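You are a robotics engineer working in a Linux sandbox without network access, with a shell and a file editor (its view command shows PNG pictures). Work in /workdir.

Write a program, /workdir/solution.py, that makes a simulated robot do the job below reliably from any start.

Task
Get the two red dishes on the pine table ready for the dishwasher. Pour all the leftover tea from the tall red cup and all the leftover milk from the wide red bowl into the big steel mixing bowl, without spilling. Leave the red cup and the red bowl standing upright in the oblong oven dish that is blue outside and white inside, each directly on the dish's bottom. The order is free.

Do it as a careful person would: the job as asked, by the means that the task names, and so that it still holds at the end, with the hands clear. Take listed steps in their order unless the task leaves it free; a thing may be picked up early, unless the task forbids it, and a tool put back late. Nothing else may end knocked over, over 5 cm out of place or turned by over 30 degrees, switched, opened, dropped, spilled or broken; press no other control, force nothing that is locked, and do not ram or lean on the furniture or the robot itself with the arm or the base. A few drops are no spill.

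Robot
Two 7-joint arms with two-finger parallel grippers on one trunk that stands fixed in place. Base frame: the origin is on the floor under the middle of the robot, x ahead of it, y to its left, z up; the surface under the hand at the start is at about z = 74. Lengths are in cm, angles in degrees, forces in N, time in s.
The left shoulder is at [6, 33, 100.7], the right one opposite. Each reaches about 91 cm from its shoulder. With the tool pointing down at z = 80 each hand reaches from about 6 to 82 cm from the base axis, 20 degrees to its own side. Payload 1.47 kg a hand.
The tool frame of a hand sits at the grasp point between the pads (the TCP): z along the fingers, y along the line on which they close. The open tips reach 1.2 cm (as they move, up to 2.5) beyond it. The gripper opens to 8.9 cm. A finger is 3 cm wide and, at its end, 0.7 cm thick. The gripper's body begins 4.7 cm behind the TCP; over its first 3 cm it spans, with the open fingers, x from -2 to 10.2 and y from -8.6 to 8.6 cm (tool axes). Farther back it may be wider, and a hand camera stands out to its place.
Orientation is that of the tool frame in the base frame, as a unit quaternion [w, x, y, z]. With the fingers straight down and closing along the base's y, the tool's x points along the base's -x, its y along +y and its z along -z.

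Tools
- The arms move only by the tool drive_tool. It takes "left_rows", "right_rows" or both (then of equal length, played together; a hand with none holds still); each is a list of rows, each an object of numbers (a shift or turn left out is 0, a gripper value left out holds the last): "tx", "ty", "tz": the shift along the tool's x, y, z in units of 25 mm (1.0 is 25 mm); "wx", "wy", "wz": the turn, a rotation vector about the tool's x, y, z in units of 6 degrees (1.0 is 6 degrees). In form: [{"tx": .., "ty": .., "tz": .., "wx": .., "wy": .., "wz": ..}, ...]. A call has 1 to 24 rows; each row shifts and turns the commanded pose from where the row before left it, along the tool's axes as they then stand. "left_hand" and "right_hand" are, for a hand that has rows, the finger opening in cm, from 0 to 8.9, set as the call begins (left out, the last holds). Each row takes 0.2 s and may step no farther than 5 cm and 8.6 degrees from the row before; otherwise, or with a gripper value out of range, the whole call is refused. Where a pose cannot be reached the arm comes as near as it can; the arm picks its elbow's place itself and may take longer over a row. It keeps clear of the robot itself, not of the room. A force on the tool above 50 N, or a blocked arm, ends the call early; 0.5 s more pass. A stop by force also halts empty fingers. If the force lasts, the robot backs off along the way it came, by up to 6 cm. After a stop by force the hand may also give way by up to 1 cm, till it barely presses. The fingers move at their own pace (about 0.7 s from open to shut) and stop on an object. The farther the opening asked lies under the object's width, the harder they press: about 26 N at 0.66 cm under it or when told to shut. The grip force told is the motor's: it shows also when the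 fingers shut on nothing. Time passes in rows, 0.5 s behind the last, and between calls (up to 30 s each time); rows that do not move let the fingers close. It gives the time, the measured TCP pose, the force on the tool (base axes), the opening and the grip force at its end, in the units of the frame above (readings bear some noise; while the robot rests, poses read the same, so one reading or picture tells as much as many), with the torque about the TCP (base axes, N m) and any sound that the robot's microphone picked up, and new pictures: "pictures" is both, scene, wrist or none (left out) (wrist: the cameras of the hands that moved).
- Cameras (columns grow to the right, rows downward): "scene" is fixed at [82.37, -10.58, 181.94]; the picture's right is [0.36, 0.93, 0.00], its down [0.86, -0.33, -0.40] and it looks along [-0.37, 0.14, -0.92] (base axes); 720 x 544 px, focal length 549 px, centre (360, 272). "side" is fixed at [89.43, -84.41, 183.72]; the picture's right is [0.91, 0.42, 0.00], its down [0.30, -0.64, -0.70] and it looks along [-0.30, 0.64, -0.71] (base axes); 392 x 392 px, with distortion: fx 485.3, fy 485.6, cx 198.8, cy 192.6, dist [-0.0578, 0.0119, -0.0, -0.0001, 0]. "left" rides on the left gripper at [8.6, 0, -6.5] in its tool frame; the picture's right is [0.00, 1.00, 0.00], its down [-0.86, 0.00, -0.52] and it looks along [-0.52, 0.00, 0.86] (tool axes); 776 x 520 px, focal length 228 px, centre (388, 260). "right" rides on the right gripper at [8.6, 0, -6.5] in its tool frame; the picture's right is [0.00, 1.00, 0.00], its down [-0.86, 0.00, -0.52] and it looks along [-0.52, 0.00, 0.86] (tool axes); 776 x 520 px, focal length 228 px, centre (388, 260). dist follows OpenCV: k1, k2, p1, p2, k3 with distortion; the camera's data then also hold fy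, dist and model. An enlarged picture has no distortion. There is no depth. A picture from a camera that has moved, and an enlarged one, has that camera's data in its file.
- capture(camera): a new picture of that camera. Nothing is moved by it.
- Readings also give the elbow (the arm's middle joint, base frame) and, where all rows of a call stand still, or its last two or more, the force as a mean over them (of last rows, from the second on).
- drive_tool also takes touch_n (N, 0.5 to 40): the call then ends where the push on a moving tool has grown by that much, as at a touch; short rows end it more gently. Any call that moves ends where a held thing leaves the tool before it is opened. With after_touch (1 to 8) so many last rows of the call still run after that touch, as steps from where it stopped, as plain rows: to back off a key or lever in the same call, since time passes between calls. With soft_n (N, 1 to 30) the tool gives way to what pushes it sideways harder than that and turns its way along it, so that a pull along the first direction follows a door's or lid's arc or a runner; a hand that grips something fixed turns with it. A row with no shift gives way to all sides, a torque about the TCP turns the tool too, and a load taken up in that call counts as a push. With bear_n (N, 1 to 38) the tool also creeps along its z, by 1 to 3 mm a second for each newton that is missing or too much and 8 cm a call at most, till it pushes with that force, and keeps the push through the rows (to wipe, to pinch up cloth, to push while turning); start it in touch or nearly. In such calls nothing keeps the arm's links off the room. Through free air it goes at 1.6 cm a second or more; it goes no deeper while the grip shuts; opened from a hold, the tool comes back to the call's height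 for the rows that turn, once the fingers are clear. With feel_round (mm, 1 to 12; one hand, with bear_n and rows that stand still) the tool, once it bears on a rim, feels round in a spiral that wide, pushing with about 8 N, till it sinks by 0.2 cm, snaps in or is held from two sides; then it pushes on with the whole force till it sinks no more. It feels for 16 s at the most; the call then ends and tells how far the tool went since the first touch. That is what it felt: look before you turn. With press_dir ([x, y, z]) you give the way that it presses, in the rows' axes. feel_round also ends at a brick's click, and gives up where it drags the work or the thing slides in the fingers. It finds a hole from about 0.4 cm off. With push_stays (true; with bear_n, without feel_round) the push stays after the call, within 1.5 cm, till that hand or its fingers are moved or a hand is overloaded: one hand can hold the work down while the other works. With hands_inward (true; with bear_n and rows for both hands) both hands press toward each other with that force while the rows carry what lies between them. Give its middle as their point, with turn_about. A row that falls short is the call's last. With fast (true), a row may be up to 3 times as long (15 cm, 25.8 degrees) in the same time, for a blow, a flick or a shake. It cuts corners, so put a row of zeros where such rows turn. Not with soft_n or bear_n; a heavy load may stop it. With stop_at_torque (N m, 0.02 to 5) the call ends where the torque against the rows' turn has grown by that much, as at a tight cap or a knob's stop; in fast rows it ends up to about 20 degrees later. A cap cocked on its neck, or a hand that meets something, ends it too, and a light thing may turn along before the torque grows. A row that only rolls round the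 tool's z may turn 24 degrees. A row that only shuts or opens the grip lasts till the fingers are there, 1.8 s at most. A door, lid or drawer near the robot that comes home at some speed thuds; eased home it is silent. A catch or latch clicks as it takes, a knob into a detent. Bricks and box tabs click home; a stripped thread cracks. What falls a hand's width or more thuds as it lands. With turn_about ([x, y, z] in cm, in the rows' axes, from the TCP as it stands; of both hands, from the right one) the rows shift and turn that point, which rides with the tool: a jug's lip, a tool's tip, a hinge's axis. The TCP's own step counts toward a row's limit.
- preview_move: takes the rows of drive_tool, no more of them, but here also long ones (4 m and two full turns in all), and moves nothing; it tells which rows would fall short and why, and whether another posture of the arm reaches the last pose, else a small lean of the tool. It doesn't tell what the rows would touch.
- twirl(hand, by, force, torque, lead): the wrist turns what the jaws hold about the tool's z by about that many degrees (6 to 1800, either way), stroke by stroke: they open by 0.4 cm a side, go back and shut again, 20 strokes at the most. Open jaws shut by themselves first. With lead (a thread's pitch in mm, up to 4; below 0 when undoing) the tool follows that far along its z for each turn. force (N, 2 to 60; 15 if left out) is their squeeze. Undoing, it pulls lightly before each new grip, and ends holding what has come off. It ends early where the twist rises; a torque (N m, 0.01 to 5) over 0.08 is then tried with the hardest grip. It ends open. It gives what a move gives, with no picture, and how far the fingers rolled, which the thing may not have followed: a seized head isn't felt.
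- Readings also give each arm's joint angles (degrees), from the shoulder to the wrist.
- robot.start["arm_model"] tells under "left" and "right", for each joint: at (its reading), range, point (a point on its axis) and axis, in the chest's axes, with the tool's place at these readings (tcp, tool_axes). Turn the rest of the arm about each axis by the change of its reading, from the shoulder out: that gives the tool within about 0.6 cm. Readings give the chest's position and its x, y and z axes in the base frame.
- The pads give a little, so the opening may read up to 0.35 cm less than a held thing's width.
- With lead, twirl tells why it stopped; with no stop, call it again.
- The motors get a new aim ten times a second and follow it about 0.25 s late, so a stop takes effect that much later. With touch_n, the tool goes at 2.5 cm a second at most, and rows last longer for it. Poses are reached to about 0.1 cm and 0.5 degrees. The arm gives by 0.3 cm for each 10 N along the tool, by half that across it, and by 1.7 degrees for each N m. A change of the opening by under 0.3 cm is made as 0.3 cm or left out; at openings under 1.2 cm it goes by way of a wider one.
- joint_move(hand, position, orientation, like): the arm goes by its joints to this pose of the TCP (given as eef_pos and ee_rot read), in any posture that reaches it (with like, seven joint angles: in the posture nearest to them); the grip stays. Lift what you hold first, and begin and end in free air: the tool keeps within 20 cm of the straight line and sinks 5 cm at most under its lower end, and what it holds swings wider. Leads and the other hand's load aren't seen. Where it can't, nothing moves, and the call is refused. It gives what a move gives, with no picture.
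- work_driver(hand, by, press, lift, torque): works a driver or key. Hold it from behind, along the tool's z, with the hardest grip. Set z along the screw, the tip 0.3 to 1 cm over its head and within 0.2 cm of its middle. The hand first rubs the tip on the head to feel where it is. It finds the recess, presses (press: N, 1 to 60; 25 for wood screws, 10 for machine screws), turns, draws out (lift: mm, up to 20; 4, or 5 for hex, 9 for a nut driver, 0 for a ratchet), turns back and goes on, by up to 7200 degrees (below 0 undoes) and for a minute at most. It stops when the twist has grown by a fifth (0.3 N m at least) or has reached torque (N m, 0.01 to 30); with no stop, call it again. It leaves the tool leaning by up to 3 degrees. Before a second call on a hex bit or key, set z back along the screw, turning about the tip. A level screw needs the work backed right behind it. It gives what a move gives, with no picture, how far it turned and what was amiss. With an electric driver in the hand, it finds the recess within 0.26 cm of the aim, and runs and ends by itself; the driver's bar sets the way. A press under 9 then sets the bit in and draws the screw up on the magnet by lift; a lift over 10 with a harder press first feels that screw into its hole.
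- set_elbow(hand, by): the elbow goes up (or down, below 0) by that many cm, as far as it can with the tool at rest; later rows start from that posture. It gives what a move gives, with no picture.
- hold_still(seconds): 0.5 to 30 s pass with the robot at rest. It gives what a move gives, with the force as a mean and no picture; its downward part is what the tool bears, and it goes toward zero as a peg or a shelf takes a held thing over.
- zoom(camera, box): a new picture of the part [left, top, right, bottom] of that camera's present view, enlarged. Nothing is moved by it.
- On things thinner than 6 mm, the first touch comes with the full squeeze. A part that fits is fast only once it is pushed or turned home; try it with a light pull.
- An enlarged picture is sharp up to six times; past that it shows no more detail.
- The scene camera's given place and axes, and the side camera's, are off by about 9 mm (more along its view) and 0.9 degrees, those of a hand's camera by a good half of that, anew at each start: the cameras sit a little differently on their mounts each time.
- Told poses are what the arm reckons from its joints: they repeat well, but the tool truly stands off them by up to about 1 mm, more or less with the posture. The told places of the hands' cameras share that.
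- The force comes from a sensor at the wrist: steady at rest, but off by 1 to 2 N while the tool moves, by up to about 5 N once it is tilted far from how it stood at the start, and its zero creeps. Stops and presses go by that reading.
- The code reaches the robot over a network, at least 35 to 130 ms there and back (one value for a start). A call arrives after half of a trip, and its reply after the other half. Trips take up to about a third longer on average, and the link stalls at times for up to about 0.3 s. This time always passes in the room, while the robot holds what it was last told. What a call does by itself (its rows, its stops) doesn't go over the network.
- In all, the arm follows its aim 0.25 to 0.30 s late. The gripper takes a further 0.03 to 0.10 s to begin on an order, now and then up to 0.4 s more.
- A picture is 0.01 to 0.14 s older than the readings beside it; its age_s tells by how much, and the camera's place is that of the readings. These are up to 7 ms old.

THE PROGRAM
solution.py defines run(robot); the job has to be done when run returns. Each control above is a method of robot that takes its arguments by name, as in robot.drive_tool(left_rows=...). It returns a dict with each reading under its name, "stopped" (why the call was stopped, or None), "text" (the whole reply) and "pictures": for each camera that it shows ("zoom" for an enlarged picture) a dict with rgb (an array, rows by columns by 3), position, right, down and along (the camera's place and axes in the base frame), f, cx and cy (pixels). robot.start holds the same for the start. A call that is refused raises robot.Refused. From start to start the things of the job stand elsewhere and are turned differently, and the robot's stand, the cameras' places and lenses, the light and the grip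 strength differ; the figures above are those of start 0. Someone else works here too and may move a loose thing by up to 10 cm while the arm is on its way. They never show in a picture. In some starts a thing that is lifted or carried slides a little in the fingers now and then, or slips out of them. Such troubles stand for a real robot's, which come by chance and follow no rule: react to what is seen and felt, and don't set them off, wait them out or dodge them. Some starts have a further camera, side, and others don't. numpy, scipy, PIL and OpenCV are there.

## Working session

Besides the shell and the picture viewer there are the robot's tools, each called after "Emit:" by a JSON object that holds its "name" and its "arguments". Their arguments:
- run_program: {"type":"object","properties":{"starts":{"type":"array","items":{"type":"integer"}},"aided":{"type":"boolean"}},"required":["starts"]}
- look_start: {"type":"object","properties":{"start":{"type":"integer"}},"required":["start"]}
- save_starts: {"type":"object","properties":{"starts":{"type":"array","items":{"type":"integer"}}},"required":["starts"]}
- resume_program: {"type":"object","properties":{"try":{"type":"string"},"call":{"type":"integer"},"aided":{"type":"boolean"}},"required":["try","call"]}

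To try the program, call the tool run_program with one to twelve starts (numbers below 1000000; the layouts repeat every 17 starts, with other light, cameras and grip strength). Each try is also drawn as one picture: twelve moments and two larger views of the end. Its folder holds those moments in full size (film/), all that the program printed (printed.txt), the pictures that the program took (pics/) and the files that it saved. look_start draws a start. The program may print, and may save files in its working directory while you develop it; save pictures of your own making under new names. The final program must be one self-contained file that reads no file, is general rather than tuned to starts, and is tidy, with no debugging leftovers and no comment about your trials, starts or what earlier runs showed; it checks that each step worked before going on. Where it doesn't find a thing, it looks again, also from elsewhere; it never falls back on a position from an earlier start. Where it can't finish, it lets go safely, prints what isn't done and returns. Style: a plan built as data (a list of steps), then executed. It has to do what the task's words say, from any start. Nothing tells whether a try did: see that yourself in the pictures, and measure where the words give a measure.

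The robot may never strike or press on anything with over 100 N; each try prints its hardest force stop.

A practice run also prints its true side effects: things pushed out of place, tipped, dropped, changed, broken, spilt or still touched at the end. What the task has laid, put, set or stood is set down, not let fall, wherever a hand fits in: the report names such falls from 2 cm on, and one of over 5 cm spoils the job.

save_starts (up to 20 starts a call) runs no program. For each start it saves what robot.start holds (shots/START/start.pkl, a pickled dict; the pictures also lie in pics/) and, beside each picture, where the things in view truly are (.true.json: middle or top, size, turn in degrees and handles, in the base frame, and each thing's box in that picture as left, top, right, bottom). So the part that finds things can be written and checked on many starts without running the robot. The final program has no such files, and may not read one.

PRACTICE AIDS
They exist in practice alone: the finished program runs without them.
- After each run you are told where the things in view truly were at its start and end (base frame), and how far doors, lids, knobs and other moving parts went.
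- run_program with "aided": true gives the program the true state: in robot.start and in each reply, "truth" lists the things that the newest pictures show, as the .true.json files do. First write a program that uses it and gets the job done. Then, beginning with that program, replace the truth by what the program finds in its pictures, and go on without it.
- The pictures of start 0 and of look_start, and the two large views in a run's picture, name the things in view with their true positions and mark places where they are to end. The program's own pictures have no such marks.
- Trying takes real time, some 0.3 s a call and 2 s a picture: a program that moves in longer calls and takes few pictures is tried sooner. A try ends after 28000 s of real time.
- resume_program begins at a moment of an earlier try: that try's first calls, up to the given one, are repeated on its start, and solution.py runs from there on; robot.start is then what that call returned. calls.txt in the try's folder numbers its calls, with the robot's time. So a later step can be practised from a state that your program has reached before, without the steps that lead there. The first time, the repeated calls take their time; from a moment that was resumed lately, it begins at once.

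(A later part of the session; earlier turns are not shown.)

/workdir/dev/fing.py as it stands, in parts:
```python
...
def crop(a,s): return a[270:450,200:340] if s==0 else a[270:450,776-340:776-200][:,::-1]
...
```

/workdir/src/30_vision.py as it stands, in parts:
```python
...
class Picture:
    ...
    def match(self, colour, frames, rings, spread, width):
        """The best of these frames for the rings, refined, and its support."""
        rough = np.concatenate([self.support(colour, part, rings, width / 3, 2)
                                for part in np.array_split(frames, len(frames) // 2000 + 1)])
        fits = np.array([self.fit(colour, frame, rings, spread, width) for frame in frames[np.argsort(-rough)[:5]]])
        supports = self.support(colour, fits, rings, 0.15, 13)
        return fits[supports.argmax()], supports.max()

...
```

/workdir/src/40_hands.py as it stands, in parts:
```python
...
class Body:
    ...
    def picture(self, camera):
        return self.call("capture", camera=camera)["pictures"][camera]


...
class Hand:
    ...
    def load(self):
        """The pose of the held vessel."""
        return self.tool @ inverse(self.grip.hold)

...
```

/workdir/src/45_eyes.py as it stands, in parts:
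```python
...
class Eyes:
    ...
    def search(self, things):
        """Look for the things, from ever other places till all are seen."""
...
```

```bash
cd /workdir && sed -n 450,900p solution.py
```

```text
def pour_poses(vessel, holds, steel, lips, headings, shifts, tilts):
    """Tool poses that tip the vessel over a lip which hangs low over the steel bowl.

    The tool keeps its heading, so the arm mostly rolls its wrist.
    """
    tipped = turn_by(direction(lips + 90)[:, None] * tilts[:, None])
    tipped = turn(Z, headings[:, None] - bearing((tipped @ holds[:, None])[..., :3, 2])) @ tipped
    lip = vessel.radius * direction(lips) + vessel.height * Z
    tools = tipped @ pose(-lip)[:, None] @ holds[:, None]
    flow = (tipped[..., :3, :3] @ (direction(lips) + Z)[:, None, :, None])[..., 0]
    tools[..., :3, 3] += shifts[:, None] - 1.5 * direction(bearing(flow))
    hand = hand_balls(HANDLING[vessel].width[1])
    load = load_of(vessel, holds)
    points = np.concatenate([carry(tools, hand[:, :3]), carry(tools, load[:, None])], -2)
    reach = np.r_[hand[:, 3], np.zeros(load.shape[1])] + 2.0
    beyond = np.maximum(length(points[..., :2]) - STEEL.radius - reach, 0)
    tools[..., 2, 3] += (STEEL.height + reach - points[..., 2] - 0.7 * beyond).max(-1)
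    tools[..., :3, 3] += steel[:3, 3]
    return tools


def plan_pours(arm, vessel, world, lifted):
    """Ways on from the lifted vessel: to the steel bowl, and over its lip till it is empty."""
    if not lifted:
        return lifted
    how, steel = HANDLING[vessel], world.poses[STEEL]
    out, lips, offsets, shorts = lifted.times(np.outer((1, -1), how.lips).ravel(), range(-40, 41, 20), (0, 3.5))
    outward = bearing(steel[:3, 3] - arm.shoulder)
    tilts = np.linspace(0, how.tilt, how.tilt // TILT_STEP + 1)
    tipping = pour_poses(vessel, out.hold, steel, lips, outward + offsets, -shorts[:, None] * direction(outward), tilts)
    over = at_height(tipping[:, 0] @ inverse(out.hold), TRAVEL) @ out.hold
    path = np.concatenate([route([out.path[:, -1], over], 7, 15), tipping], 1)
    cost, postures = arm.try_paths(out.after, path, world, how.width[1], vessel, load_of(vessel, out.hold))
    lip_height = (tipping @ inverse(out.hold)[:, None])[:, len(tilts) * 2 // 3:, 2, 3].mean(1)
    cost += out.cost + shorts / 3 + (lip_height - TRAVEL) / 8
    return Options(out.hold, np.concatenate([over[:, None], tipping], 1), out.after,
                   postures[:, -len(tilts) - 1], cost, out.origin)


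def dish_spots(vessel, world, free_end):
    """Spots (x, y, z, cost) on the dish's bottom. The end toward free_end, if given, is best left free."""
    dish, along = world.poses[DISH], HANDLING[vessel].spot
    local = grid((along, -along), (-2.5, 0, 2.5), [DISH.floor])
    feet, cost = carry(dish, local), np.abs(local[:, 1]) / 10
    for other in HANDLING:
        if other is not vessel and other in world.poses:
            gap = length((feet - world.poses[other][:3, 3])[:, :2]) - vessel.radius - other.radius
            cost += 2 * penalty(gap, 4.0, 1.0)
    if free_end is not None:
        cost += 2 * (length(feet - free_end) < length(2 * dish[:3, 3] - feet - free_end))
    return np.c_[feet, cost]


def middle_spots(vessel, world):
    """Free spots (x, y, z, cost) on the table that both arms reach well."""
    feet = grid(np.arange(39, 67, 3), np.arange(-18, 19, 3), [TABLE])
    beside_dish = oblong_distance(carry(inverse(world.poses[DISH]), feet), DISH.rim, DISH.corner)
    gap = np.minimum(room(feet, world, None), beside_dish) - vessel.radius
    cost = 3 * penalty(gap, 8.0, 2.0) + np.abs(feet[:, 1]) / 8
    return np.c_[feet, cost][np.argsort(cost)[:6]]


def plan_places(arm, vessel, world, lifted, spots):
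    """Ways on from the lifted vessel: to one of the spots, down, and away with open fingers.

    Their paths are the tool over the spot and at it.
    """
    if not lifted:
        return lifted
    how = HANDLING[vessel]
    out, index, offsets = lifted.times(range(len(spots)), range(-100, 101, 20))
    feet, cost = spots[index.astype(int), :3], spots[index.astype(int), 3]
    at = pose(feet) @ turn(Z, bearing(feet - arm.shoulder) + offsets)
    over = at_height(at, TRAVEL) @ out.hold
    high, near, grip = approach_stops(vessel, at, out.hold)
    there, postures = arm.try_paths(out.after, route([out.path[:, 0], over, grip], 7, 15), world,
                                    how.width[1], vessel, load_of(vessel, out.hold))
    back, postures = arm.try_paths(postures[:, -1], route([grip, grip, near, high]), world, how.opening, vessel)
    cost += out.cost + there + back / 2
    return Options(out.hold, np.stack([over, grip], 1), out.after, postures[:, -1], cost, out.origin)


def plan_job(arm, vessel, world, spots, pouring):
    """Picks from which the vessel can be poured, if asked, and set on one of the spots, with the cost of it all."""
    picks = plan_picks(arm, vessel, world).best(24, each=2)
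    lifted = picks[:]
    lifted.path = picks.path[:, -1:]
    roots = np.arange(len(picks))
    if pouring:
        lifted = plan_pours(arm, vessel, world, lifted).best(24, each=2)
        roots = lifted.origin
    places = plan_places(arm, vessel, world, lifted, spots).best(8, each=1)
    out = picks[roots[places.origin]]
    out.cost = places.cost
    return out


# ---------------------------------------------------------------- pictures

def ramp(value, low, high):
    return np.clip((value - low) / (high - low), 0, 1)


def nudge(steps):
    """Poses from (shift, rotation vector) rows."""
    return pose(steps[..., :3]) @ turn_by(steps[..., 3:])


def carry_all(poses, points):
    """An array of points of any shape, carried by each of the poses."""
    return carry(poses, points.reshape(-1, 3)).reshape(poses.shape[:-2] + points.shape)


CELL = 1.25
AHEAD, ACROSS = np.arange(14, 100, CELL), np.arange(-70, 70, CELL)
TABLETOP = grid(AHEAD, ACROSS, [TABLE])
PINE = (0.42, -0.65, 4.15)  # log of red to green, of blue to green, and of green
FINGER = loop([(1.4, 5.33, -2.35), (1.4, 5.3, -0.55), (1.4, 5.2, -0.3), (1.4, 5.22, 1.2), (1.4, 4.64, 1.2),
               (1.2, 4.44, 1.14), (-1.4, 4.44, 1.14), (-1.4, 4.44, -2.15)], 60)
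GLIMPSED, SEEN, SURE = 0.25, 0.45, 0.65  # how much of an outline edges must bear out


@dataclass
class Camera:
    """What is learnt about a camera: how the table looks to it, and how it stands off its told place."""
    pine: np.ndarray = None
    askew: np.ndarray = field(default_factory=pose)
    shift: np.ndarray = field(default_factory=lambda: np.zeros(3))
    mount_known: bool = False


class Picture:
    """A picture, split into layers that tell how much each pixel is of one colour."""

    def __init__(self, camera, data):
        self.camera = camera
        self.told = pose(data["position"], np.array([data["right"], data["down"], data["along"]]).T)
        self.focus = np.array([data["f"], data.get("fy", data["f"])])
        self.centre = np.array([data["cx"], data["cy"]]) - 0.5
        rgb = np.asarray(data["rgb"], np.float32)
        if data.get("dist") is not None:
            lens = np.r_[np.c_[np.diag(self.focus), self.centre], [Z]]
            rgb = cv2.undistort(rgb, lens, np.asarray(data["dist"], float))
        red, green, blue = np.moveaxis(np.log(cv2.GaussianBlur(rgb, (0, 0), 0.8) + 3), -1, 0)
        tones = np.dstack([red - green, blue - green, green])
        if camera.pine is None:
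            seen = self.sample(tones, self.project(TABLETOP)[0])
            camera.pine = np.median([PINE, *seen[seen[:, 0] - seen[:, 1] > 0.65]], 0)
        redder, bluer, lighter = np.moveaxis(tones - camera.pine, -1, 0)
        grey = ramp(bluer - redder, 0.3, 0.65) * ramp(bluer - redder, 1.7, 1.2)
        self.layers = {
            "pine": ramp(np.hypot(redder, bluer), 0.32, 0.2),
            "red": ramp(redder + 0.58 * np.maximum(bluer, 0), 0.12, 0.5),
            "blue": ramp(bluer - redder, 1.2, 1.7),
            "grey": grey,
            "white": grey * ramp(lighter, -0.4, 0.2),
            "black": ramp(np.maximum(red, green) - camera.pine[2], 0.2, -0.5),
        }
        self.hidden = np.zeros(rgb.shape[:2], np.float32)

    @property
    def place(self):
        return pose(self.camera.shift) @ self.told @ self.camera.askew

    def project(self, points):
        """The pixels of points, and how many pixels a centimetre makes there."""
        place = self.place
        local = (points - place[:3, 3]) @ place[:3, :3]
        scale = 1 / np.maximum(local[..., 2:], 0.01)
        return local[..., :2] * scale * self.focus + self.centre, scale[..., 0] * self.focus[0]

    @staticmethod
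    def sample(image, pixels):
        """The image's values at these pixels; NaN outside it."""
        last = np.array(image.shape[1::-1]) - 1
        column, row = np.moveaxis(np.clip(np.rint(pixels), 0, last).astype(int), -1, 0)
        values = image[row, column].astype(float)
        values[((pixels < 0) | (pixels > last)).any(-1)] = np.nan
        return values

    def shows(self, colour, pixels):
        """How much these pixels are of a colour; NaN where that can't be seen."""
        return self.sample(self.layers[colour] + self.hidden, pixels)

    def hide(self, centres, radii):
        """Leave out what these balls cover."""
        pixels, scale = self.project(centres)
        for pixel, size in zip(pixels, radii * scale):
            if size < self.focus[0] / 2:
                cv2.circle(self.hidden, np.rint(pixel).astype(int).tolist(), int(size) + 1, float("nan"), -1)

    def without(self, bodies):
        """A copy that leaves out what these bodies cover, each given by points on its surface."""
        out = copy(self)
        out.hidden = self.hidden.copy()
        for pixels, scale in map(self.project, bodies):
            ahead = np.rint(pixels[scale < self.focus[0] / 3]).astype(np.int32)
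            if len(ahead):
                cv2.fillConvexPoly(out.hidden, cv2.convexHull(ahead), float("nan"))
        return out

    def outline(self, rings):
        """Pixels, outward normals and scales of stacked rings, and which of their points outline the stack."""
        pixels, scale = self.project(rings)
        normals = (np.roll(pixels, -1, -2) - np.roll(pixels, 1, -2))[..., ::-1] * (1, -1)
        sense = np.sign((normals * (pixels - pixels.mean(-2, keepdims=True))).sum((-1, -2), keepdims=True))
        normals *= sense / (length(normals)[..., None] + 1e-9)
        farthest = np.einsum("...kjc,...mjc->...kmj", normals, pixels).max(-2)
        return pixels, normals, scale, farthest <= (normals * pixels).sum(-1) + 1e-6

    def edges(self, colour, pixels, normals, widths, samples):
        """How far out along each normal the colour ends and how clearly; NaN where that can't be seen."""
        steps = np.linspace(-2, 2, samples)
        middles = (steps[1:] + steps[:-1]) / 2
        spots = pixels[..., None, :] + normals[..., None, :] * (widths[..., None] * steps)[..., None]
        drops = -np.diff(self.shows(colour, spots)) * np.exp(-middles ** 2 / 2)
        pulls = np.maximum(drops, 0) + 1e-9
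        return widths * (pulls @ middles) / pulls.sum(-1), drops.sum(-1)

    def support(self, colour, frames, rings, width, samples):
        """How well edges bear out the top ring in each frame, from 0 to 1. Half of it may be out of sight."""
        pixels, normals, scale, outer = self.outline(carry_all(frames, rings))
        clear = self.edges(colour, pixels, normals, np.maximum(width * scale, 2.0), samples)[1]
        clear, outer = (values[..., -1, :].reshape(len(frames), -1) for values in (clear, outer))
        seen = outer & np.isfinite(clear)
        return np.where(seen, clear, 0).sum(1) / np.maximum(seen.sum(1), outer.sum(1) / 2 + 1)

    def fit(self, colour, frame, rings, spread, width):
        """Move the frame, within about the spread, till the rings that ride in it lie on the colour's edges."""
        step, trials = np.zeros(6), np.r_[np.zeros((1, 6)), np.eye(6) * 1e-3]
        for window in np.geomspace(width, 0.05, 12):
            moved = carry_all(frame @ nudge((step + trials) * spread), rings)
            pixels, normals, scale, outer = self.outline(moved[0])
            widths = np.maximum(window * scale, 2.0)
            offsets, clear = self.edges(colour, pixels, normals, widths, 17)
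            use = outer & (clear > 0.1)
            slopes = ((self.project(moved[1:])[0] - pixels) * normals).sum(-1)[:, use] / 1e-3
            weighted = slopes * (clear ** 2 / (widths ** 2 + 4 * offsets ** 2))[use]
            step = np.linalg.solve(weighted @ slopes.T + np.eye(6), weighted @ (offsets[use] + step @ slopes))
        return frame @ nudge(step * spread)

    def match(self, colour, frames, rings, spread, width):
        """The best of these frames for the rings, refined, and its support."""
        rough = np.concatenate([self.support(colour, part, rings, width / 3, 2)
                                for part in np.array_split(frames, len(frames) // 2000 + 1)])
        fits = np.array([self.fit(colour, frame, rings, spread, width) for frame in frames[np.argsort(-rough)[:5]]])
        supports = self.support(colour, fits, rings, 0.15, 13)
        return fits[supports.argmax()], supports.max()

    def find(self, thing, around=None, reach=0):
        """The pose and support of a thing that stands within reach of a pose, or anywhere on the table."""
        span = np.arange(-reach, reach + 1)
        frames = pose(TABLETOP) if around is None else pose(grid(span, span, [0])) @ around
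        if thing is DISH and len(frames) > 1:
            frames = (frames[:, None] @ turn(Z, np.arange(-90, 90, 10))).reshape(-1, 4, 4)
            handles = carry(frames, np.outer((1, -1), X) * (DISH.handle[0] - 1.2) + DISH.height * Z)
            frames = frames[np.argsort(-np.nansum(self.shows("blue", self.project(handles)[0]), 1))[:2000]]
        return self.match(thing.colour, frames, thing.outline, (3, 3, 0, 0, 0, 10 * (thing is DISH)), 1.0)

    def find_held(self, vessel, tool, hold):
        """The hold in which a vessel now sits between the fingers, and its support."""
        upward = hold[2, :3] * (1, 0, 1)
        slides = pose(np.outer(np.arange(-5, 5.1, 0.4), upward / length(upward)))
        rings = carry_all(inverse(hold), vessel.outline)
        moved, support = self.match(vessel.colour, tool @ slides, rings, (0.4, 0.2, 0.4, 2, 3, 2), 0.8)
        return hold @ inverse(moved) @ tool, support

    def learn_mount(self, tool):
        """Tell from the wide open fingers how a hand's camera sits on its mount."""
        place, span = self.place, np.linspace(-1.6, 1.6, 11)
        fingers = carry_all(inverse(place) @ tool, np.array([[FINGER], [FINGER * (1, -1, 1)]]))
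        moved, support = self.match("black", place @ pose(grid(span, span, span)), fingers, (0.5,) * 6, 0.3)
        if support > SEEN:
            self.camera.askew, self.camera.mount_known = inverse(moved) @ place, True


def find_clutter(pictures, world):
    """Circles round the other things on the table: the gaps in the pine that all pictures agree on."""
    cells = TABLETOP.reshape(len(AHEAD), len(ACROSS), 3)
    pine, black = (np.array([picture.shows(colour, picture.project(cells + Z)[0]) for picture in pictures])
                   for colour in ("pine", "black"))
    bare, seen = (pine > 0.5).any(0), (black < 0.5).any(0)
    table = ndimage.grey_closing(ndimage.binary_opening(bare, np.ones((4, 4))), 11, mode="constant")
    known = ndimage.binary_fill_holes(room(cells, world, None) < 3.0)
    labels, count = ndimage.label(ndimage.binary_opening(table & seen & ~bare & ~known, np.ones((3, 3))))
    gaps = [cells[labels == label + 1, :2] for label in range(count)]
    circles = [(*gap.mean(0), length(gap - gap.mean(0)).max() + 2.0) for gap in gaps]
    return [circle for circle in circles if circle[2] < 10.0]


# ---------------------------------------------------------------- driving

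class Trouble(Exception):
    """A step didn't work out."""


class NoWay(Trouble):
    """No arm can take a vessel from where it stands to where it has to go."""


class Body:
    """The robot, with its newest readings."""

    def __init__(self, robot):
        self.robot, self.readings = robot, dict(robot.start)

    def call(self, control, **arguments):
        try:
            reply = getattr(self.robot, control)(**arguments)
        except self.robot.Refused as refusal:
            raise Trouble(f"{control} was refused: {refusal}") from None
        self.readings.update(reply)
        return reply

    def picture(self, camera):
        return self.call("capture", camera=camera)["pictures"][camera]


def rows_along(start, path):
    path = np.concatenate([start[None], path])
    steps = inverse(path[:-1]) @ path[1:]
    numbers = np.c_[steps[:, :3, 3] / 2.5, rotation_vector(steps) / 6]
    return [dict(zip(("tx", "ty", "tz", "wx", "wy", "wz"), row)) for row in numbers.tolist()]


@dataclass
class Grip:
    """A vessel between the fingers. A hold is the tool's pose in the vessel's frame."""
    vessel: Round
    hold: np.ndarray
    first_hold: np.ndarray
    origin: np.ndarray  # where the vessel stood

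    @property
    def loose(self):
        """Whether it has slid or swung so far that it should be taken anew."""
        backward, _, upward = (self.hold - self.first_hold)[:3, 3] * (-2, 0, 1)
        return max(backward, upward) > HANDLING[self.vessel].slack or apart(self.hold, self.first_hold)[1] > 12


class Hand:
    """One arm and its gripper."""
    ROWS = 24

    def __init__(self, body, name):
        self.body, self.name = body, name
        self.arm = Arm(body.robot.start, name)
        self.grip = None
        self.way_out = []  # stops that lead the open hand from a vessel back into free air
        self.parked = False

    def reading(self, key):
        return np.array(self.body.readings[f"{self.name}_{key}"], float)

    @property
    def tool(self):
        return pose(self.reading("eef_pos"), Rotation.from_quat(np.roll(self.reading("ee_rot"), -1)).as_matrix())

    @property
    def gap(self):
        return float(self.reading("finger_gap"))

    @property
    def load(self):
        """The pose of the held vessel."""
        return self.tool @ inverse(self.grip.hold)

    def now(self):
        """The present state, as an option to plan on from."""
        joints = self.reading("joint angles")[None]
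        return Options(self.grip.hold[None], self.tool[None, None], joints, joints, np.zeros(1), np.zeros(1, int))

    def balls(self):
        """Centres and radii of balls that enclose the arm from the elbow on, and what it holds."""
        centres, radii = self.arm.balls(self.arm.frames(self.reading("joint angles")), self.gap)
        if not self.grip:
            return centres, radii
        heights, widths = np.transpose(self.grip.vessel.wall)
        return np.r_[centres, carry(self.load, np.outer(heights, Z))], np.r_[radii, widths + 0.5]

    def feel_grip(self):
        """Make sure by the fingers' gap that the vessel is still there."""
        if self.grip and self.gap < SHUT:
            vessel, self.grip = self.grip.vessel, None
            raise Trouble(f"the {vessel.name} is not between the {self.name} fingers")

    def drive(self, path, **extras):
        """Play the path, a row to each pose. Tells why it ended early, if it did."""
        self.parked = False
        for k in range(0, len(path), self.ROWS):
            part = path[k:k + self.ROWS]
            reply = self.body.call("drive_tool", **{f"{self.name}_rows": rows_along(self.tool, part)}, **extras)
            self.feel_grip()
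            distance, angle = apart(self.tool, part[-1])
            if reply["stopped"] or distance > 1.0 or angle > 4.0:
                return reply["stopped"] or f"short by {distance:.1f} cm and {angle:.0f} degrees"
        return None

    def move(self, *stops, step=3.5, swing=7.5, eased=True):
        stopped = self.drive(route([self.tool, *stops], step, swing, eased))
        if stopped:
            raise Trouble(f"the {self.name} hand was stopped: {stopped}")

    def bring(self, *places, **pace):
        """Move so that the held vessel passes through these poses."""
        self.move(*(at @ self.grip.hold for at in places), **pace)

    def drain(self):
        """Hold still till the load gets no lighter."""
        weight = np.inf
        for _ in range(8):
            self.body.call("hold_still", seconds=1.5)
            before, weight = weight, -self.reading("wrist_force")[2]
            if before - weight < 0.15:
                break
        self.feel_grip()

    def reaches(self, stops):
        reply = self.body.call("preview_move", **{f"{self.name}_rows": rows_along(self.tool, np.array(stops))})
        return "fall short" not in reply["text"]

    def swing_to(self, goal, like):
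        """Go to a pose in free air by the joints, with empty fingers."""
        self.withdraw()
        self.parked = False
        reply = self.body.call("joint_move", hand=self.name, position=goal[:3, 3].tolist(), like=list(map(float, like)),
                               orientation=np.roll(Rotation.from_matrix(goal[:3, :3]).as_quat(), 1).tolist())
        if reply["stopped"] or apart(self.tool, goal)[0] > 1.5:
            raise Trouble(f"the {self.name} hand didn't get there: {reply['stopped']}")

    def set_fingers(self, opening):
        self.drive(np.repeat(self.tool[None], 2, 0), **{f"{self.name}_hand": opening})

    def withdraw(self):
        """Take the empty hand up into free air."""
        stops, self.way_out = self.way_out, []
        if stops:
            self.move(*stops, step=2.5)
        if self.tool[2, 3] < HOVER - 3:
            self.move(at_height(self.tool, HOVER))

    def point_down(self, heading, reach):
        """Hold the hand high, fingers down, so far from its shoulder; its camera then looks along the heading."""
        heading *= self.arm.side
        place = self.arm.shoulder + reach * direction(heading) + 12 * Z
        self.swing_to(aim(place, heading, 90), (self.arm.first_sense * heading, -10, 0, 100, 0, 90, 0))

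    def park(self):
        """Go out to the side, clear of the other arm and of the cameras' view of the table."""
```

```bash
cd /workdir && sed -n 900,1303p solution.py
```

```text
        """Go out to the side, clear of the other arm and of the cameras' view of the table."""
        if not self.parked:
            self.point_down(60, 41)
            self.parked = True


# ---------------------------------------------------------------- looking

LOOKOUTS = ((10, 32), (-25, 48))  # heading and reach of the places from which a hand looks over the table
DOUBT = 0.2                       # so much more support it takes to believe that a thing has been moved


@dataclass
class Sight:
    """A pose found in a picture, and how well the picture bears it out."""
    at: np.ndarray
    support: float
    doubt: float = 0.0

    def trust(self):
        return self.support - self.doubt


class Eyes:
    """The cameras, and what they tell of the world."""

    def __init__(self, body, hands, world):
        self.body, self.hands, self.world = body, hands, world
        self.cameras = {name: Camera() for name in body.robot.start["pictures"]}
        self.fixed = sorted(set(self.cameras) - {hand.name for hand in hands})

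    def develop(self, name, data):
        picture = Picture(self.cameras[name], data)
        for hand in self.hands:
            if hand.name != name:
                picture.hide(*hand.balls())
            elif hand.gap > OPEN - 0.15 and not picture.camera.mount_known:
                picture.learn_mount(hand.tool)
        return picture

    def pictures(self, names):
        return (self.develop(name, self.body.picture(name)) for name in names)

    def begin(self):
        """Find everything in the first pictures, having set the fixed cameras right by those of the hands."""
        pictures = {name: self.develop(name, data) for name, data in self.body.robot.start["pictures"].items()}
        for name in self.fixed:
            found = [(thing, *pictures[name].find(thing)) for thing in THINGS]
            pairs = [(at, *pictures[hand.name].find(thing, at, 5))
                     for thing, at, support in found if support > SEEN for hand in self.hands]
            offsets = [(close - at)[:3, 3] for at, close, support in pairs if support > SURE]
            if offsets:
                self.cameras[name].shift = np.median(offsets, 0)
        self.update(THINGS, [pictures[name] for name in self.fixed])
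        self.world.clutter = find_clutter(pictures.values(), self.world)

    def single_out(self, thing, picture):
        """The picture without the other red vessels, which hide the thing or run into it."""
        return picture.without(carry_all(at, other.rings(24) * 1.1) for other, at in self.world.poses.items()
                               if other is not thing and other.colour == "red")

    def sight(self, thing, picture):
        """Where a picture shows a thing: in its old place, near it, or anywhere if it has none."""
        old, picture = self.world.poses.get(thing), self.single_out(thing, picture)
        if old is None:
            return Sight(*picture.find(thing))
        stayed, moved = Sight(*picture.find(thing, old)), Sight(*picture.find(thing, old, 13), DOUBT)
        return max(stayed, moved, key=Sight.trust)

    def update(self, things, pictures, enough=SEEN):
        """Note where the things stand, from as many of the pictures as it takes. Tells which weren't seen.

        With enough trust, a glimpse of a thing in its old place also counts as seeing it.
        """
        best = dict.fromkeys(things, Sight(None, 0))
        for picture in pictures:
            for thing in things:
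                if best[thing].trust() < SURE:
                    best[thing] = max(best[thing], self.sight(thing, picture), key=Sight.trust)
            if all(sight.trust() >= SURE for sight in best.values()):
                break
        for thing, sight in best.items():
            if sight.support >= SEEN:
                self.world.stand(thing, sight.at)
        return [thing for thing, sight in best.items() if sight.support < SEEN and sight.trust() < enough]

    def look(self, things, *cameras, enough=SEEN):
        """Look for the things with these cameras, or else with the fixed ones. Tells which weren't seen."""
        return self.update(things, self.pictures(cameras or self.fixed), enough) if things else []

    def search(self, things):
        """Look for the things, from ever other places till all are seen."""
        missing = self.look(self.look(things), *(hand.name for hand in self.hands))
        free = [hand for hand in self.hands if not hand.grip]
        if missing:
            for hand in free:
                hand.park()
            missing = self.look(missing)
        for hand, lookout in product(free, LOOKOUTS):
            if missing:
                with suppress(Trouble):
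                    hand.point_down(*lookout)
                    missing = self.look(missing, hand.name)
                hand.park()
        if missing:
            for thing in missing:
                self.world.poses.pop(thing, None)
            raise Trouble("can't see the " + " or the ".join(thing.name for thing in missing))

    def inspect(self, hand):
        """See how the vessel now sits between the fingers."""
        grip = hand.grip
        picture = self.single_out(grip.vessel, next(self.pictures([hand.name])))
        hold, support = picture.find_held(grip.vessel, hand.tool, grip.hold)
        if support < GLIMPSED:
            raise Trouble(f"the {grip.vessel.name} doesn't sit in the hand as it should")
        grip.hold = hold


# ---------------------------------------------------------------- the job

class Job:
    """What can be done with the vessels, and what has been done so far."""

    def __init__(self, robot):
        self.body, self.world = Body(robot), World()
        self.hands = [Hand(self.body, name) for name in ("left", "right")]
        self.eyes = Eyes(self.body, self.hands, self.world)
        self.emptied, self.out_of_reach = set(), set()
        self.approaches, self.checked = Counter(), False
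        self.eyes.begin()

    def holder(self, vessel):
        return next((hand for hand in self.hands if hand.grip and hand.grip.vessel is vessel), None)

    def others(self, vessel):
        return [thing for thing in self.world.poses if thing is not vessel]

    def is_in_reach(self, vessel):
        return vessel not in self.out_of_reach

    def is_taken(self, vessel):
        return bool(self.holder(vessel)) or self.is_stood(vessel)

    def is_poured(self, vessel):
        return vessel in self.emptied

    def is_stood(self, vessel):
        return self.is_poured(vessel) and self.world.in_dish(vessel)

    def is_clear(self, _):
        return self.checked and all(hand.parked for hand in self.hands)

    def spots(self, vessel):
        """Where in the dish the vessel may stand. A vessel still to come is left the end nearer to its arm."""
        free_end = None
        for other in HANDLING:
            if other is not vessel and other in self.world.poses and not self.is_stood(other):
                foot = self.world.poses[other][:3, 3]
                free_end = min((hand.arm.shoulder for hand in self.hands), key=lambda point: length(point - foot))
        return dish_spots(vessel, self.world, free_end)

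    def hover(self, vessel, spots, pouring):
        """Bring a hand over the vessel, ready for the best grip. Tells the hand, the vessel's frame and the hold."""
        plans = [(hand, plan_job(hand.arm, vessel, self.world, spots, pouring)) for hand in self.hands]
        picks = [(hand, plan[k]) for hand, plan in plans for k in range(len(plan))]
        picks.sort(key=lambda pick: pick[1].cost)
        self.approaches[vessel] += 1
        for hand, pick in in_turn(picks, (self.approaches[vessel] - 1) // 2):
            for other in self.hands:
                if other is not hand:
                    other.park()
            at = pose(self.world.poses[vessel][:3, 3], (pick.path[-1] @ inverse(pick.hold))[:3, :3])
            with suppress(Trouble):
                hand.swing_to(pick.path[0], pick.before)
                if hand.reaches([*approach_stops(vessel, at, pick.hold), pick.path[-1]]):
                    hand.set_fingers(HANDLING[vessel].opening)
                    return hand, at, pick.hold
        raise NoWay(f"no arm has a clear way with the {vessel.name} from where it stands")

    def pick_up(self, vessel, spots, pouring):
        """Close in on the vessel, looking again at each stop, grip it and lift it. Tells the hand."""
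        planned = dict(self.world.poses)
        hand, at, hold = self.hover(vessel, spots, pouring)
        self.eyes.look(self.others(vessel))
        for stop in (1, 2):
            if self.eyes.look([vessel], hand.name):
                raise Trouble(f"the {hand.name} hand doesn't see the {vessel.name}")
            if moved := self.world.moved(planned, 2.5):
                raise Trouble(f"the {moved[0].name} has been moved")
            at[:3, 3] = self.world.poses[vessel][:3, 3]
            stops = approach_stops(vessel, at, hold)
            hand.way_out = list(stops[stop - 1::-1])
            hand.move(*stops[stop - 1:stop + 1], step=2.5)
        sight = self.eyes.sight(vessel, next(self.eyes.pictures([hand.name])))
        if sight.support < GLIMPSED or apart(sight.at, self.world.poses[vessel])[0] > 1.2:
            raise Trouble(f"the {vessel.name} isn't where the fingers would close")
        hand.set_fingers(0)
        hand.grip, hand.way_out = Grip(vessel, hold, hold, at), []
        del self.world.poses[vessel]
        hand.feel_grip()
        hand.bring(at_height(at, TRAVEL), step=2.5)
        self.check_grip(hand)
        return hand

    def take(self, vessel):
        """Pick the vessel up in a way from which the rest of its job can be done."""
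        self.checked, full = False, not self.is_poured(vessel)
        self.eyes.search([vessel, DISH] + [STEEL] * full)
        try:
            if not self.is_stood(vessel):
                self.pick_up(vessel, self.spots(vessel), pouring=full)
        except NoWay:
            self.out_of_reach.add(vessel)
            raise

    def shift(self, vessel):
        """Move the vessel to the middle of the table, where either arm can take it over."""
        self.out_of_reach.discard(vessel)
        spots = middle_spots(vessel, self.world)
        hand = self.pick_up(vessel, spots, pouring=False)
        path = self.carry_over(hand, lambda: plan_places(hand.arm, vessel, self.world, hand.now(), spots))
        self.set_down(hand, path[-1])

    def check_grip(self, hand):
        """A full vessel goes on only in a good grip; an empty one is as safe on its way to the dish as back."""
        self.eyes.inspect(hand)
        vessel = hand.grip.vessel
        least, most = HANDLING[vessel].width
        if not self.is_poured(vessel) and (hand.grip.loose or not least <= hand.gap <= most):
            raise Trouble(f"the {vessel.name} has slid in the fingers")

    def carry_over(self, hand, plan, target=None, enough=SEEN):
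        """Carry the vessel to where a plan begins, anew if things were moved. Tells its poses from there on.

        The target has to be seen again from there, well enough.
        """
        vessel = hand.grip.vessel
        for _ in range(4):
            planned = dict(self.world.poses)
            path = next((path for path in plan().best(12).path if hand.reaches(path)), None)
            if path is None:
                raise Trouble(f"the {hand.name} arm has no clear way on with the {vessel.name}")
            path = path @ inverse(hand.grip.hold)
            hand.bring(path[0], step=3.0)
            if target in self.eyes.look(self.others(vessel), enough=enough):
                self.eyes.search([target])
            self.check_grip(hand)
            if not self.world.moved(planned, 1.5):
                return path
        raise Trouble("the things on the table don't stay in their places")

    def pour(self, vessel):
        """Tip the vessel over the steel bowl till its whole wall slopes down to the lip, and let it drain."""
        hand = self.holder(vessel)

        def plan():
            pours = plan_pours(hand.arm, vessel, self.world, hand.now()).best(12)
            places = plan_places(hand.arm, vessel, self.world, pours, self.spots(vessel)).best(12, each=1)
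            pours = pours[places.origin]
            pours.cost = places.cost
            return pours

        path = self.carry_over(hand, plan, STEEL)
        try:
            for stage in (path[1:5], path[5:9], path[9:], path[-1:]):
                hand.bring(*stage, step=2.0, swing=3.0, eased=False)
                self.eyes.inspect(hand)
            hand.drain()
            self.eyes.inspect(hand)
            if lean(hand.load) < HANDLING[vessel].tilt - 8:
                raise Trouble(f"the {vessel.name} wasn't tipped far enough")
            self.emptied.add(vessel)
        finally:
            if hand.grip:
                hand.bring(*path[lean(path) < lean(hand.load) + 1][::-1], step=2.5, swing=6.0, eased=False)
        self.eyes.inspect(hand)

    def set_down(self, hand, spot):
        """Lower the vessel till it is felt and seen to rest at the spot's height, then let go and withdraw."""
        grip = hand.grip
        for _ in range(3):
            above, below = (at_height(spot, spot[2, 3] + rise) @ grip.hold for rise in (1.2, -1.2))
            touched = hand.tool[2, 3] > above[2, 3] and hand.drive(route([hand.tool, above], 2.0, 5.0), touch_n=6)
            touched = touched or hand.drive(route([hand.tool, below], 0.12), touch_n=3)
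            with suppress(Trouble):
                self.eyes.inspect(hand)
            if touched and abs(hand.load[2, 3] - spot[2, 3]) < 0.9:
                break
        else:
            raise Trouble(f"the {grip.vessel.name} didn't come to rest")
        at = upright(hand.load)
        hand.grip, hand.way_out = None, list(approach_stops(grip.vessel, at, grip.hold)[1::-1])
        self.world.stand(grip.vessel, at)
        hand.set_fingers(HANDLING[grip.vessel].opening)
        hand.withdraw()

    def stand(self, vessel):
        """Stand the vessel on the dish's bottom."""
        hand = self.holder(vessel)

        def plan():
            return plan_places(hand.arm, vessel, self.world, hand.now(), self.spots(vessel))

        self.set_down(hand, self.carry_over(hand, plan, DISH, GLIMPSED)[-1])
        self.eyes.search(self.eyes.look([vessel], hand.name))
        if not self.world.in_dish(vessel):
            raise Trouble(f"the {vessel.name} doesn't stand on the dish's bottom")

    def clear(self, _):
        """Take the hands away and see where everything stands."""
        for hand in self.hands:
            hand.park()
        self.checked = True
        self.eyes.search([DISH, *filter(self.is_poured, HANDLING)])

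    def put_back(self, hand):
        """Set the held vessel down where it stood, or on the nearest free spot."""
        grip, span = hand.grip, np.arange(-8, 9, 2)
        with suppress(Trouble):
            self.eyes.look(self.others(grip.vessel))
            self.eyes.inspect(hand)
        shifts = grid(span, span, [0])
        crowded = np.maximum(grip.vessel.radius + 1 - room(grip.origin[:3, 3] + shifts, self.world, None), 0)
        spot = pose(shifts[np.argmin(length(shifts) + 10 * crowded)]) @ grip.origin
        if length((hand.load - spot)[:2, 3]) > 1.5:
            hand.bring(at_height(upright(hand.load), TRAVEL), at_height(spot, TRAVEL), step=2.5)
        try:
            self.set_down(hand, spot)
        except Trouble:
            self.world.clutter.append((*spot[:2, 3], 1.0))
            raise

    def let_go(self):
        """Get both hands empty and into free air."""
        for hand, _ in product(self.hands, range(3)):
            try:
                if hand.grip:
                    self.body.call("hold_still", seconds=1)
                    hand.feel_grip()
                    self.put_back(hand)
                hand.withdraw()
            except Trouble as trouble:
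                print(f"while letting go: {trouble}")


def in_turn(items, first):
    """All the items, beginning further on."""
    return [items[(first + k) % len(items)] for k in range(len(items))]


# ---------------------------------------------------------------- the plan

@dataclass(frozen=True)
class Step:
    words: str
    do: Callable
    is_done: Callable
    vessel: Round = None


PLAN = [
    Step("bring the red bowl within reach, if need be", Job.shift, Job.is_in_reach, BOWL),
    Step("take the red bowl", Job.take, Job.is_taken, BOWL),
    Step("pour the milk into the steel bowl", Job.pour, Job.is_poured, BOWL),
    Step("stand the red bowl in the oven dish", Job.stand, Job.is_stood, BOWL),
    Step("bring the red cup within reach, if need be", Job.shift, Job.is_in_reach, CUP),
    Step("take the red cup", Job.take, Job.is_taken, CUP),
    Step("pour the tea into the steel bowl", Job.pour, Job.is_poured, CUP),
    Step("stand the red cup in the oven dish", Job.stand, Job.is_stood, CUP),
    Step("take the hands away and check the end", Job.clear, Job.is_clear),
]
TRIES = 8


def next_step(job, tries):
    """The first step that isn't done. A vessel is given up once one of its steps has used up its tries."""
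    given_up = set()
    for step in PLAN:
        if step.vessel not in given_up and not step.is_done(job, step.vessel):
            if tries[step] < TRIES:
                return step
            given_up.add(step.vessel)
    return None


def run(robot):
    """Always do the first step that isn't done, so that whatever comes undone is done again."""
    job, tries = Job(robot), Counter()
    try:
        while step := next_step(job, tries):
            tries[step] += 1
            try:
                step.do(job, step.vessel)
            except Trouble as trouble:
                print(f"{step.words}: {trouble}")
                job.let_go()
                if any(hand.grip for hand in job.hands):
                    break
    finally:
        job.let_go()
        undone = [step.words for step in PLAN if not step.is_done(job, step.vessel)]
        print("not done: " + "; ".join(undone) if undone else "all done")
```

```bash
cd /workdir && cat > dev/endcheck.py <<'EOF'
import sys, glob, json, re, numpy as np
from PIL import Image, ImageDraw
run = sys.argv[1]
tiles = []
for d in sorted(glob.glob(f'runs/{run}_start*')):
    calls = open(d + '/calls.txt').read().splitlines()
    pics = sorted(glob.glob(d + '/pics/*.png'))
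    hand = [p for p in pics if re.search('(left|right).png', p) and not p.split('/')[-1].startswith('000')]
    holds = [int(re.match(r'\s*(\d+)', c).group(1)) for c in calls if 'hold_still' in c]
    ends = [h for h in holds if h + 1 not in holds]
    row = []
    for e in ends:
        p = next((p for p in hand if int(p.split('/')[-1][:3]) > e), None)
        if p: row.append(p)
    print(d, ends, [r.split('/')[-1] for r in row])
EOF
python dev/endcheck.py 018; sed -n 28,48p runs/018_start2009/calls.txt | cut -c1-160
```

```text
runs/018_start2000 [30, 75] ['032_left.png', '079_right.png']
runs/018_start2001 [30, 71] ['031_right.png', '074_right.png']
runs/018_start2002 [31, 73] ['033_right.png', '077_right.png']
runs/018_start2003 [31, 75] ['032_right.png', '080_right.png']
runs/018_start2004 [29, 72] ['030_left.png', '074_left.png']
runs/018_start2005 [31, 72] ['033_right.png', '076_right.png']
runs/018_start2006 [31, 76] ['032_left.png', '079_right.png']
runs/018_start2007 [30, 73] ['031_right.png', '076_right.png']
runs/018_start2008 [30, 71] ['032_right.png', '075_right.png']
runs/018_start2009 [30, 59, 97] ['031_right.png', '062_right.png', '099_right.png']
runs/018_start2010 [29, 71] ['030_right.png', '074_right.png']
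runs/018_start2011 [29, 72] ['031_right.png', '076_right.png']
28 52.6 s capture
29 55.0 s hold_still
30 57.1 s hold_still
31 57.2 s capture
32 62.8 s drive_tool
33 65.3 s drive_tool
34 65.5 s capture
35 65.8 s preview_move
36 71.1 s drive_tool
37 71.2 s capture
38 71.7 s capture
39 78.7 s drive_tool
40 82.2 s drive_tool
41 82.3 s capture
42 84.0 s drive_tool
43 87.7 s drive_tool
44 87.8 s capture
45 88.3 s capture
46 99.6 s joint_move
47 99.8 s preview_move
48 101.2 s drive_tool
```

```bash
cd /workdir && cat > dev/endcheck.py <<'EOF'
"""Montage per start: vessel at the end of each drain (hand camera), and the dish + steel bowl in the last scene picture."""
import sys, glob, json, re, numpy as np
from PIL import Image, ImageDraw
run = sys.argv[1]
rows = []
dirs = sorted(glob.glob(f'runs/{run}_start*'))
for d in dirs:
    calls = open(d + '/calls.txt').read().splitlines()
    pics = sorted(glob.glob(d + '/pics/*.png'))
    num = lambda p: int(p.split('/')[-1][:3])
    hand = [p for p in pics if re.search('(left|right).png', p) and num(p)]
    holds = [int(c.split()[0]) for c in calls if 'hold_still' in c]
    ends = [h for h in holds if h + 1 not in holds and h - 1 in holds]
    # the hand pictures are numbered by picture-bearing replies; take the one that shows the strongest roll
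    tiles = []
    def tilt(p):
        j = json.load(open(p[:-4] + '.json')); j = j.get('camera', j)
        return abs(j['right'][2])
    print(d, [(num(p), round(tilt(p), 2)) for p in hand]) if len(sys.argv) > 2 else None
    for e in ends:
        cand = [p for p in hand if num(p) > e][:1]
        tiles += [Image.open(p).convert('RGB').crop((188, 100, 588, 450)).resize((240, 210)) for p in cand]
    scene = [p for p in pics if 'scene' in p][-1]
    tiles.append(Image.open(scene).convert('RGB').crop((120, 130, 620, 544)).resize((254, 210), Image.LANCZOS))
    row = Image.new('RGB', (740, 210))
    x = 0
    for t in tiles[-3:]:
        row.paste(t, (x, 0)); x += t.size[0]
    ImageDraw.Draw(row).text((3, 3), d.split('start')[1], fill='yellow')
    rows.append(row)
out = Image.new('RGB', (1480, 210 * ((len(rows) + 1) // 2)))
for k, r in enumerate(rows):
    out.paste(r, (740 * (k % 2), 210 * (k // 2)))
out.save('pics/v.png')
EOF
python dev/endcheck.py 018; cat runs/018_start2009/calls.txt | sed -n 90,114p | cut -c1-100; ls runs/018_start2009/pics/*.png | tail -14
```

```text
90 165.5 s drive_tool
91 165.7 s capture
92 169.8 s drive_tool
93 169.9 s capture
94 170.9 s drive_tool
95 171.1 s capture
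96 173.4 s hold_still
97 175.5 s hold_still
98 175.6 s capture
99 181.3 s drive_tool
100 181.4 s capture
101 181.9 s preview_move
102 187.3 s drive_tool
103 188.6 s drive_tool
104 188.8 s capture
105 189.4 s capture
106 196.5 s drive_tool
107 199.7 s drive_tool
108 199.8 s capture
109 201.2 s drive_tool
110 204.9 s drive_tool
111 205.0 s capture
112 208.4 s joint_move
113 208.6 s capture
114 209.2 s capture
runs/018_start2009/pics/104_side.png
runs/018_start2009/pics/105_right.png
runs/018_start2009/pics/107_right.png
runs/018_start2009/pics/110_right.png
runs/018_start2009/pics/112_right.png
runs/018_start2009/pics/114_right.png
runs/018_start2009/pics/118_right.png
runs/018_start2009/pics/120_right.png
runs/018_start2009/pics/125_scene.png
runs/018_start2009/pics/126_right.png
runs/018_start2009/pics/130_right.png
runs/018_start2009/pics/133_right.png
runs/018_start2009/pics/135_scene.png
runs/018_start2009/pics/136_side.png
```

View /workdir/pics/v.png

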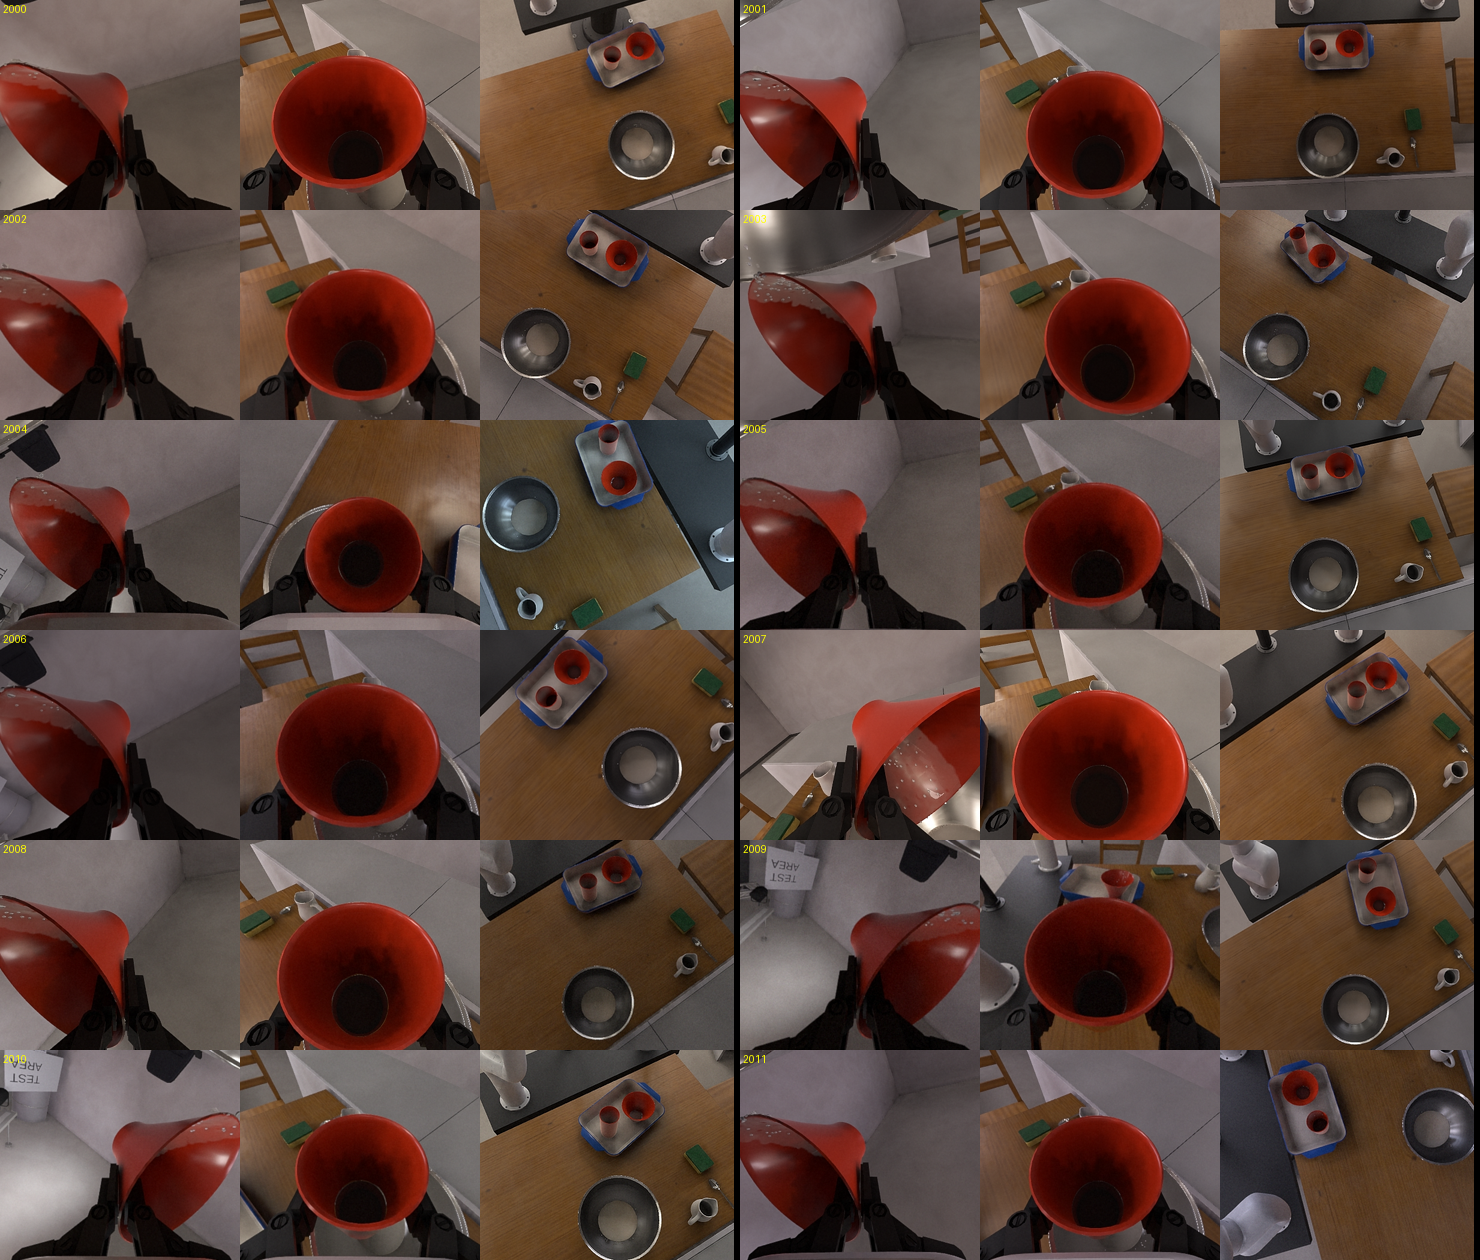

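```bash
cd /workdir && cat > dev/endcheck.py <<'EOF'
"""Montage per start: each vessel before the pour and upright again after it (hand camera), and the last scene picture."""
import sys, glob, json, re, numpy as np
from PIL import Image, ImageDraw
run = sys.argv[1]
lo, hi = (int(sys.argv[2]), int(sys.argv[3])) if len(sys.argv) > 2 else (0, 99)
rows = []
for d in sorted(glob.glob(f'runs/{run}_start*'))[lo:hi]:
    calls = [(int(c.split()[0]), c.split()[3]) for c in open(d + '/calls.txt').read().splitlines() if c.split()[0].isdigit()]
    pics = [p for p in sorted(glob.glob(d + '/pics/*.png')) if not p.split('/')[-1].startswith('000')]
    caps = [n for n, k in calls if k == 'capture']
    assert len(caps) == len(pics), (len(caps), len(pics))
    hand = [(n, p) for n, p in zip(caps, pics) if re.search('(left|right).png', p)]
    holds = [n for n, k in calls if k == 'hold_still']
    ends = [h for h in holds if h + 1 not in holds and h - 1 in holds]
    tiles = []
    for e in ends:
        k = next(i for i, (n, p) in enumerate(hand) if n > e)
        for p in (hand[k - 5][1], hand[k + 1][1]):
            im = Image.open(p).convert('RGB').crop((88, 100, 688, 520)).resize((300, 210), Image.LANCZOS)
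            tiles.append(im.point(lambda v: 255 * (v / 255) ** 0.65))
    scene = [p for p in pics if 'scene' in p][-1]
    tiles.append(Image.open(scene).convert('RGB').crop((120, 130, 620, 544)).resize((254, 210), Image.LANCZOS))
    row = Image.new('RGB', (1454, 210))
    x = 0
    for t in tiles:
        row.paste(t, (x, 0)); x += t.size[0]
    ImageDraw.Draw(row).text((3, 3), d.split('start')[1], fill='yellow')
    rows.append(row)
out = Image.new('RGB', (1454, 210 * len(rows)))
for k, r in enumerate(rows):
    out.paste(r, (0, 210 * k))
out.save(sys.argv[4] if len(sys.argv) > 4 else 'pics/v.png')
EOF
python dev/endcheck.py 018 0 6 pics/v1.png; python dev/endcheck.py 018 6 12 pics/v2.png
```

```text
(no output)
```

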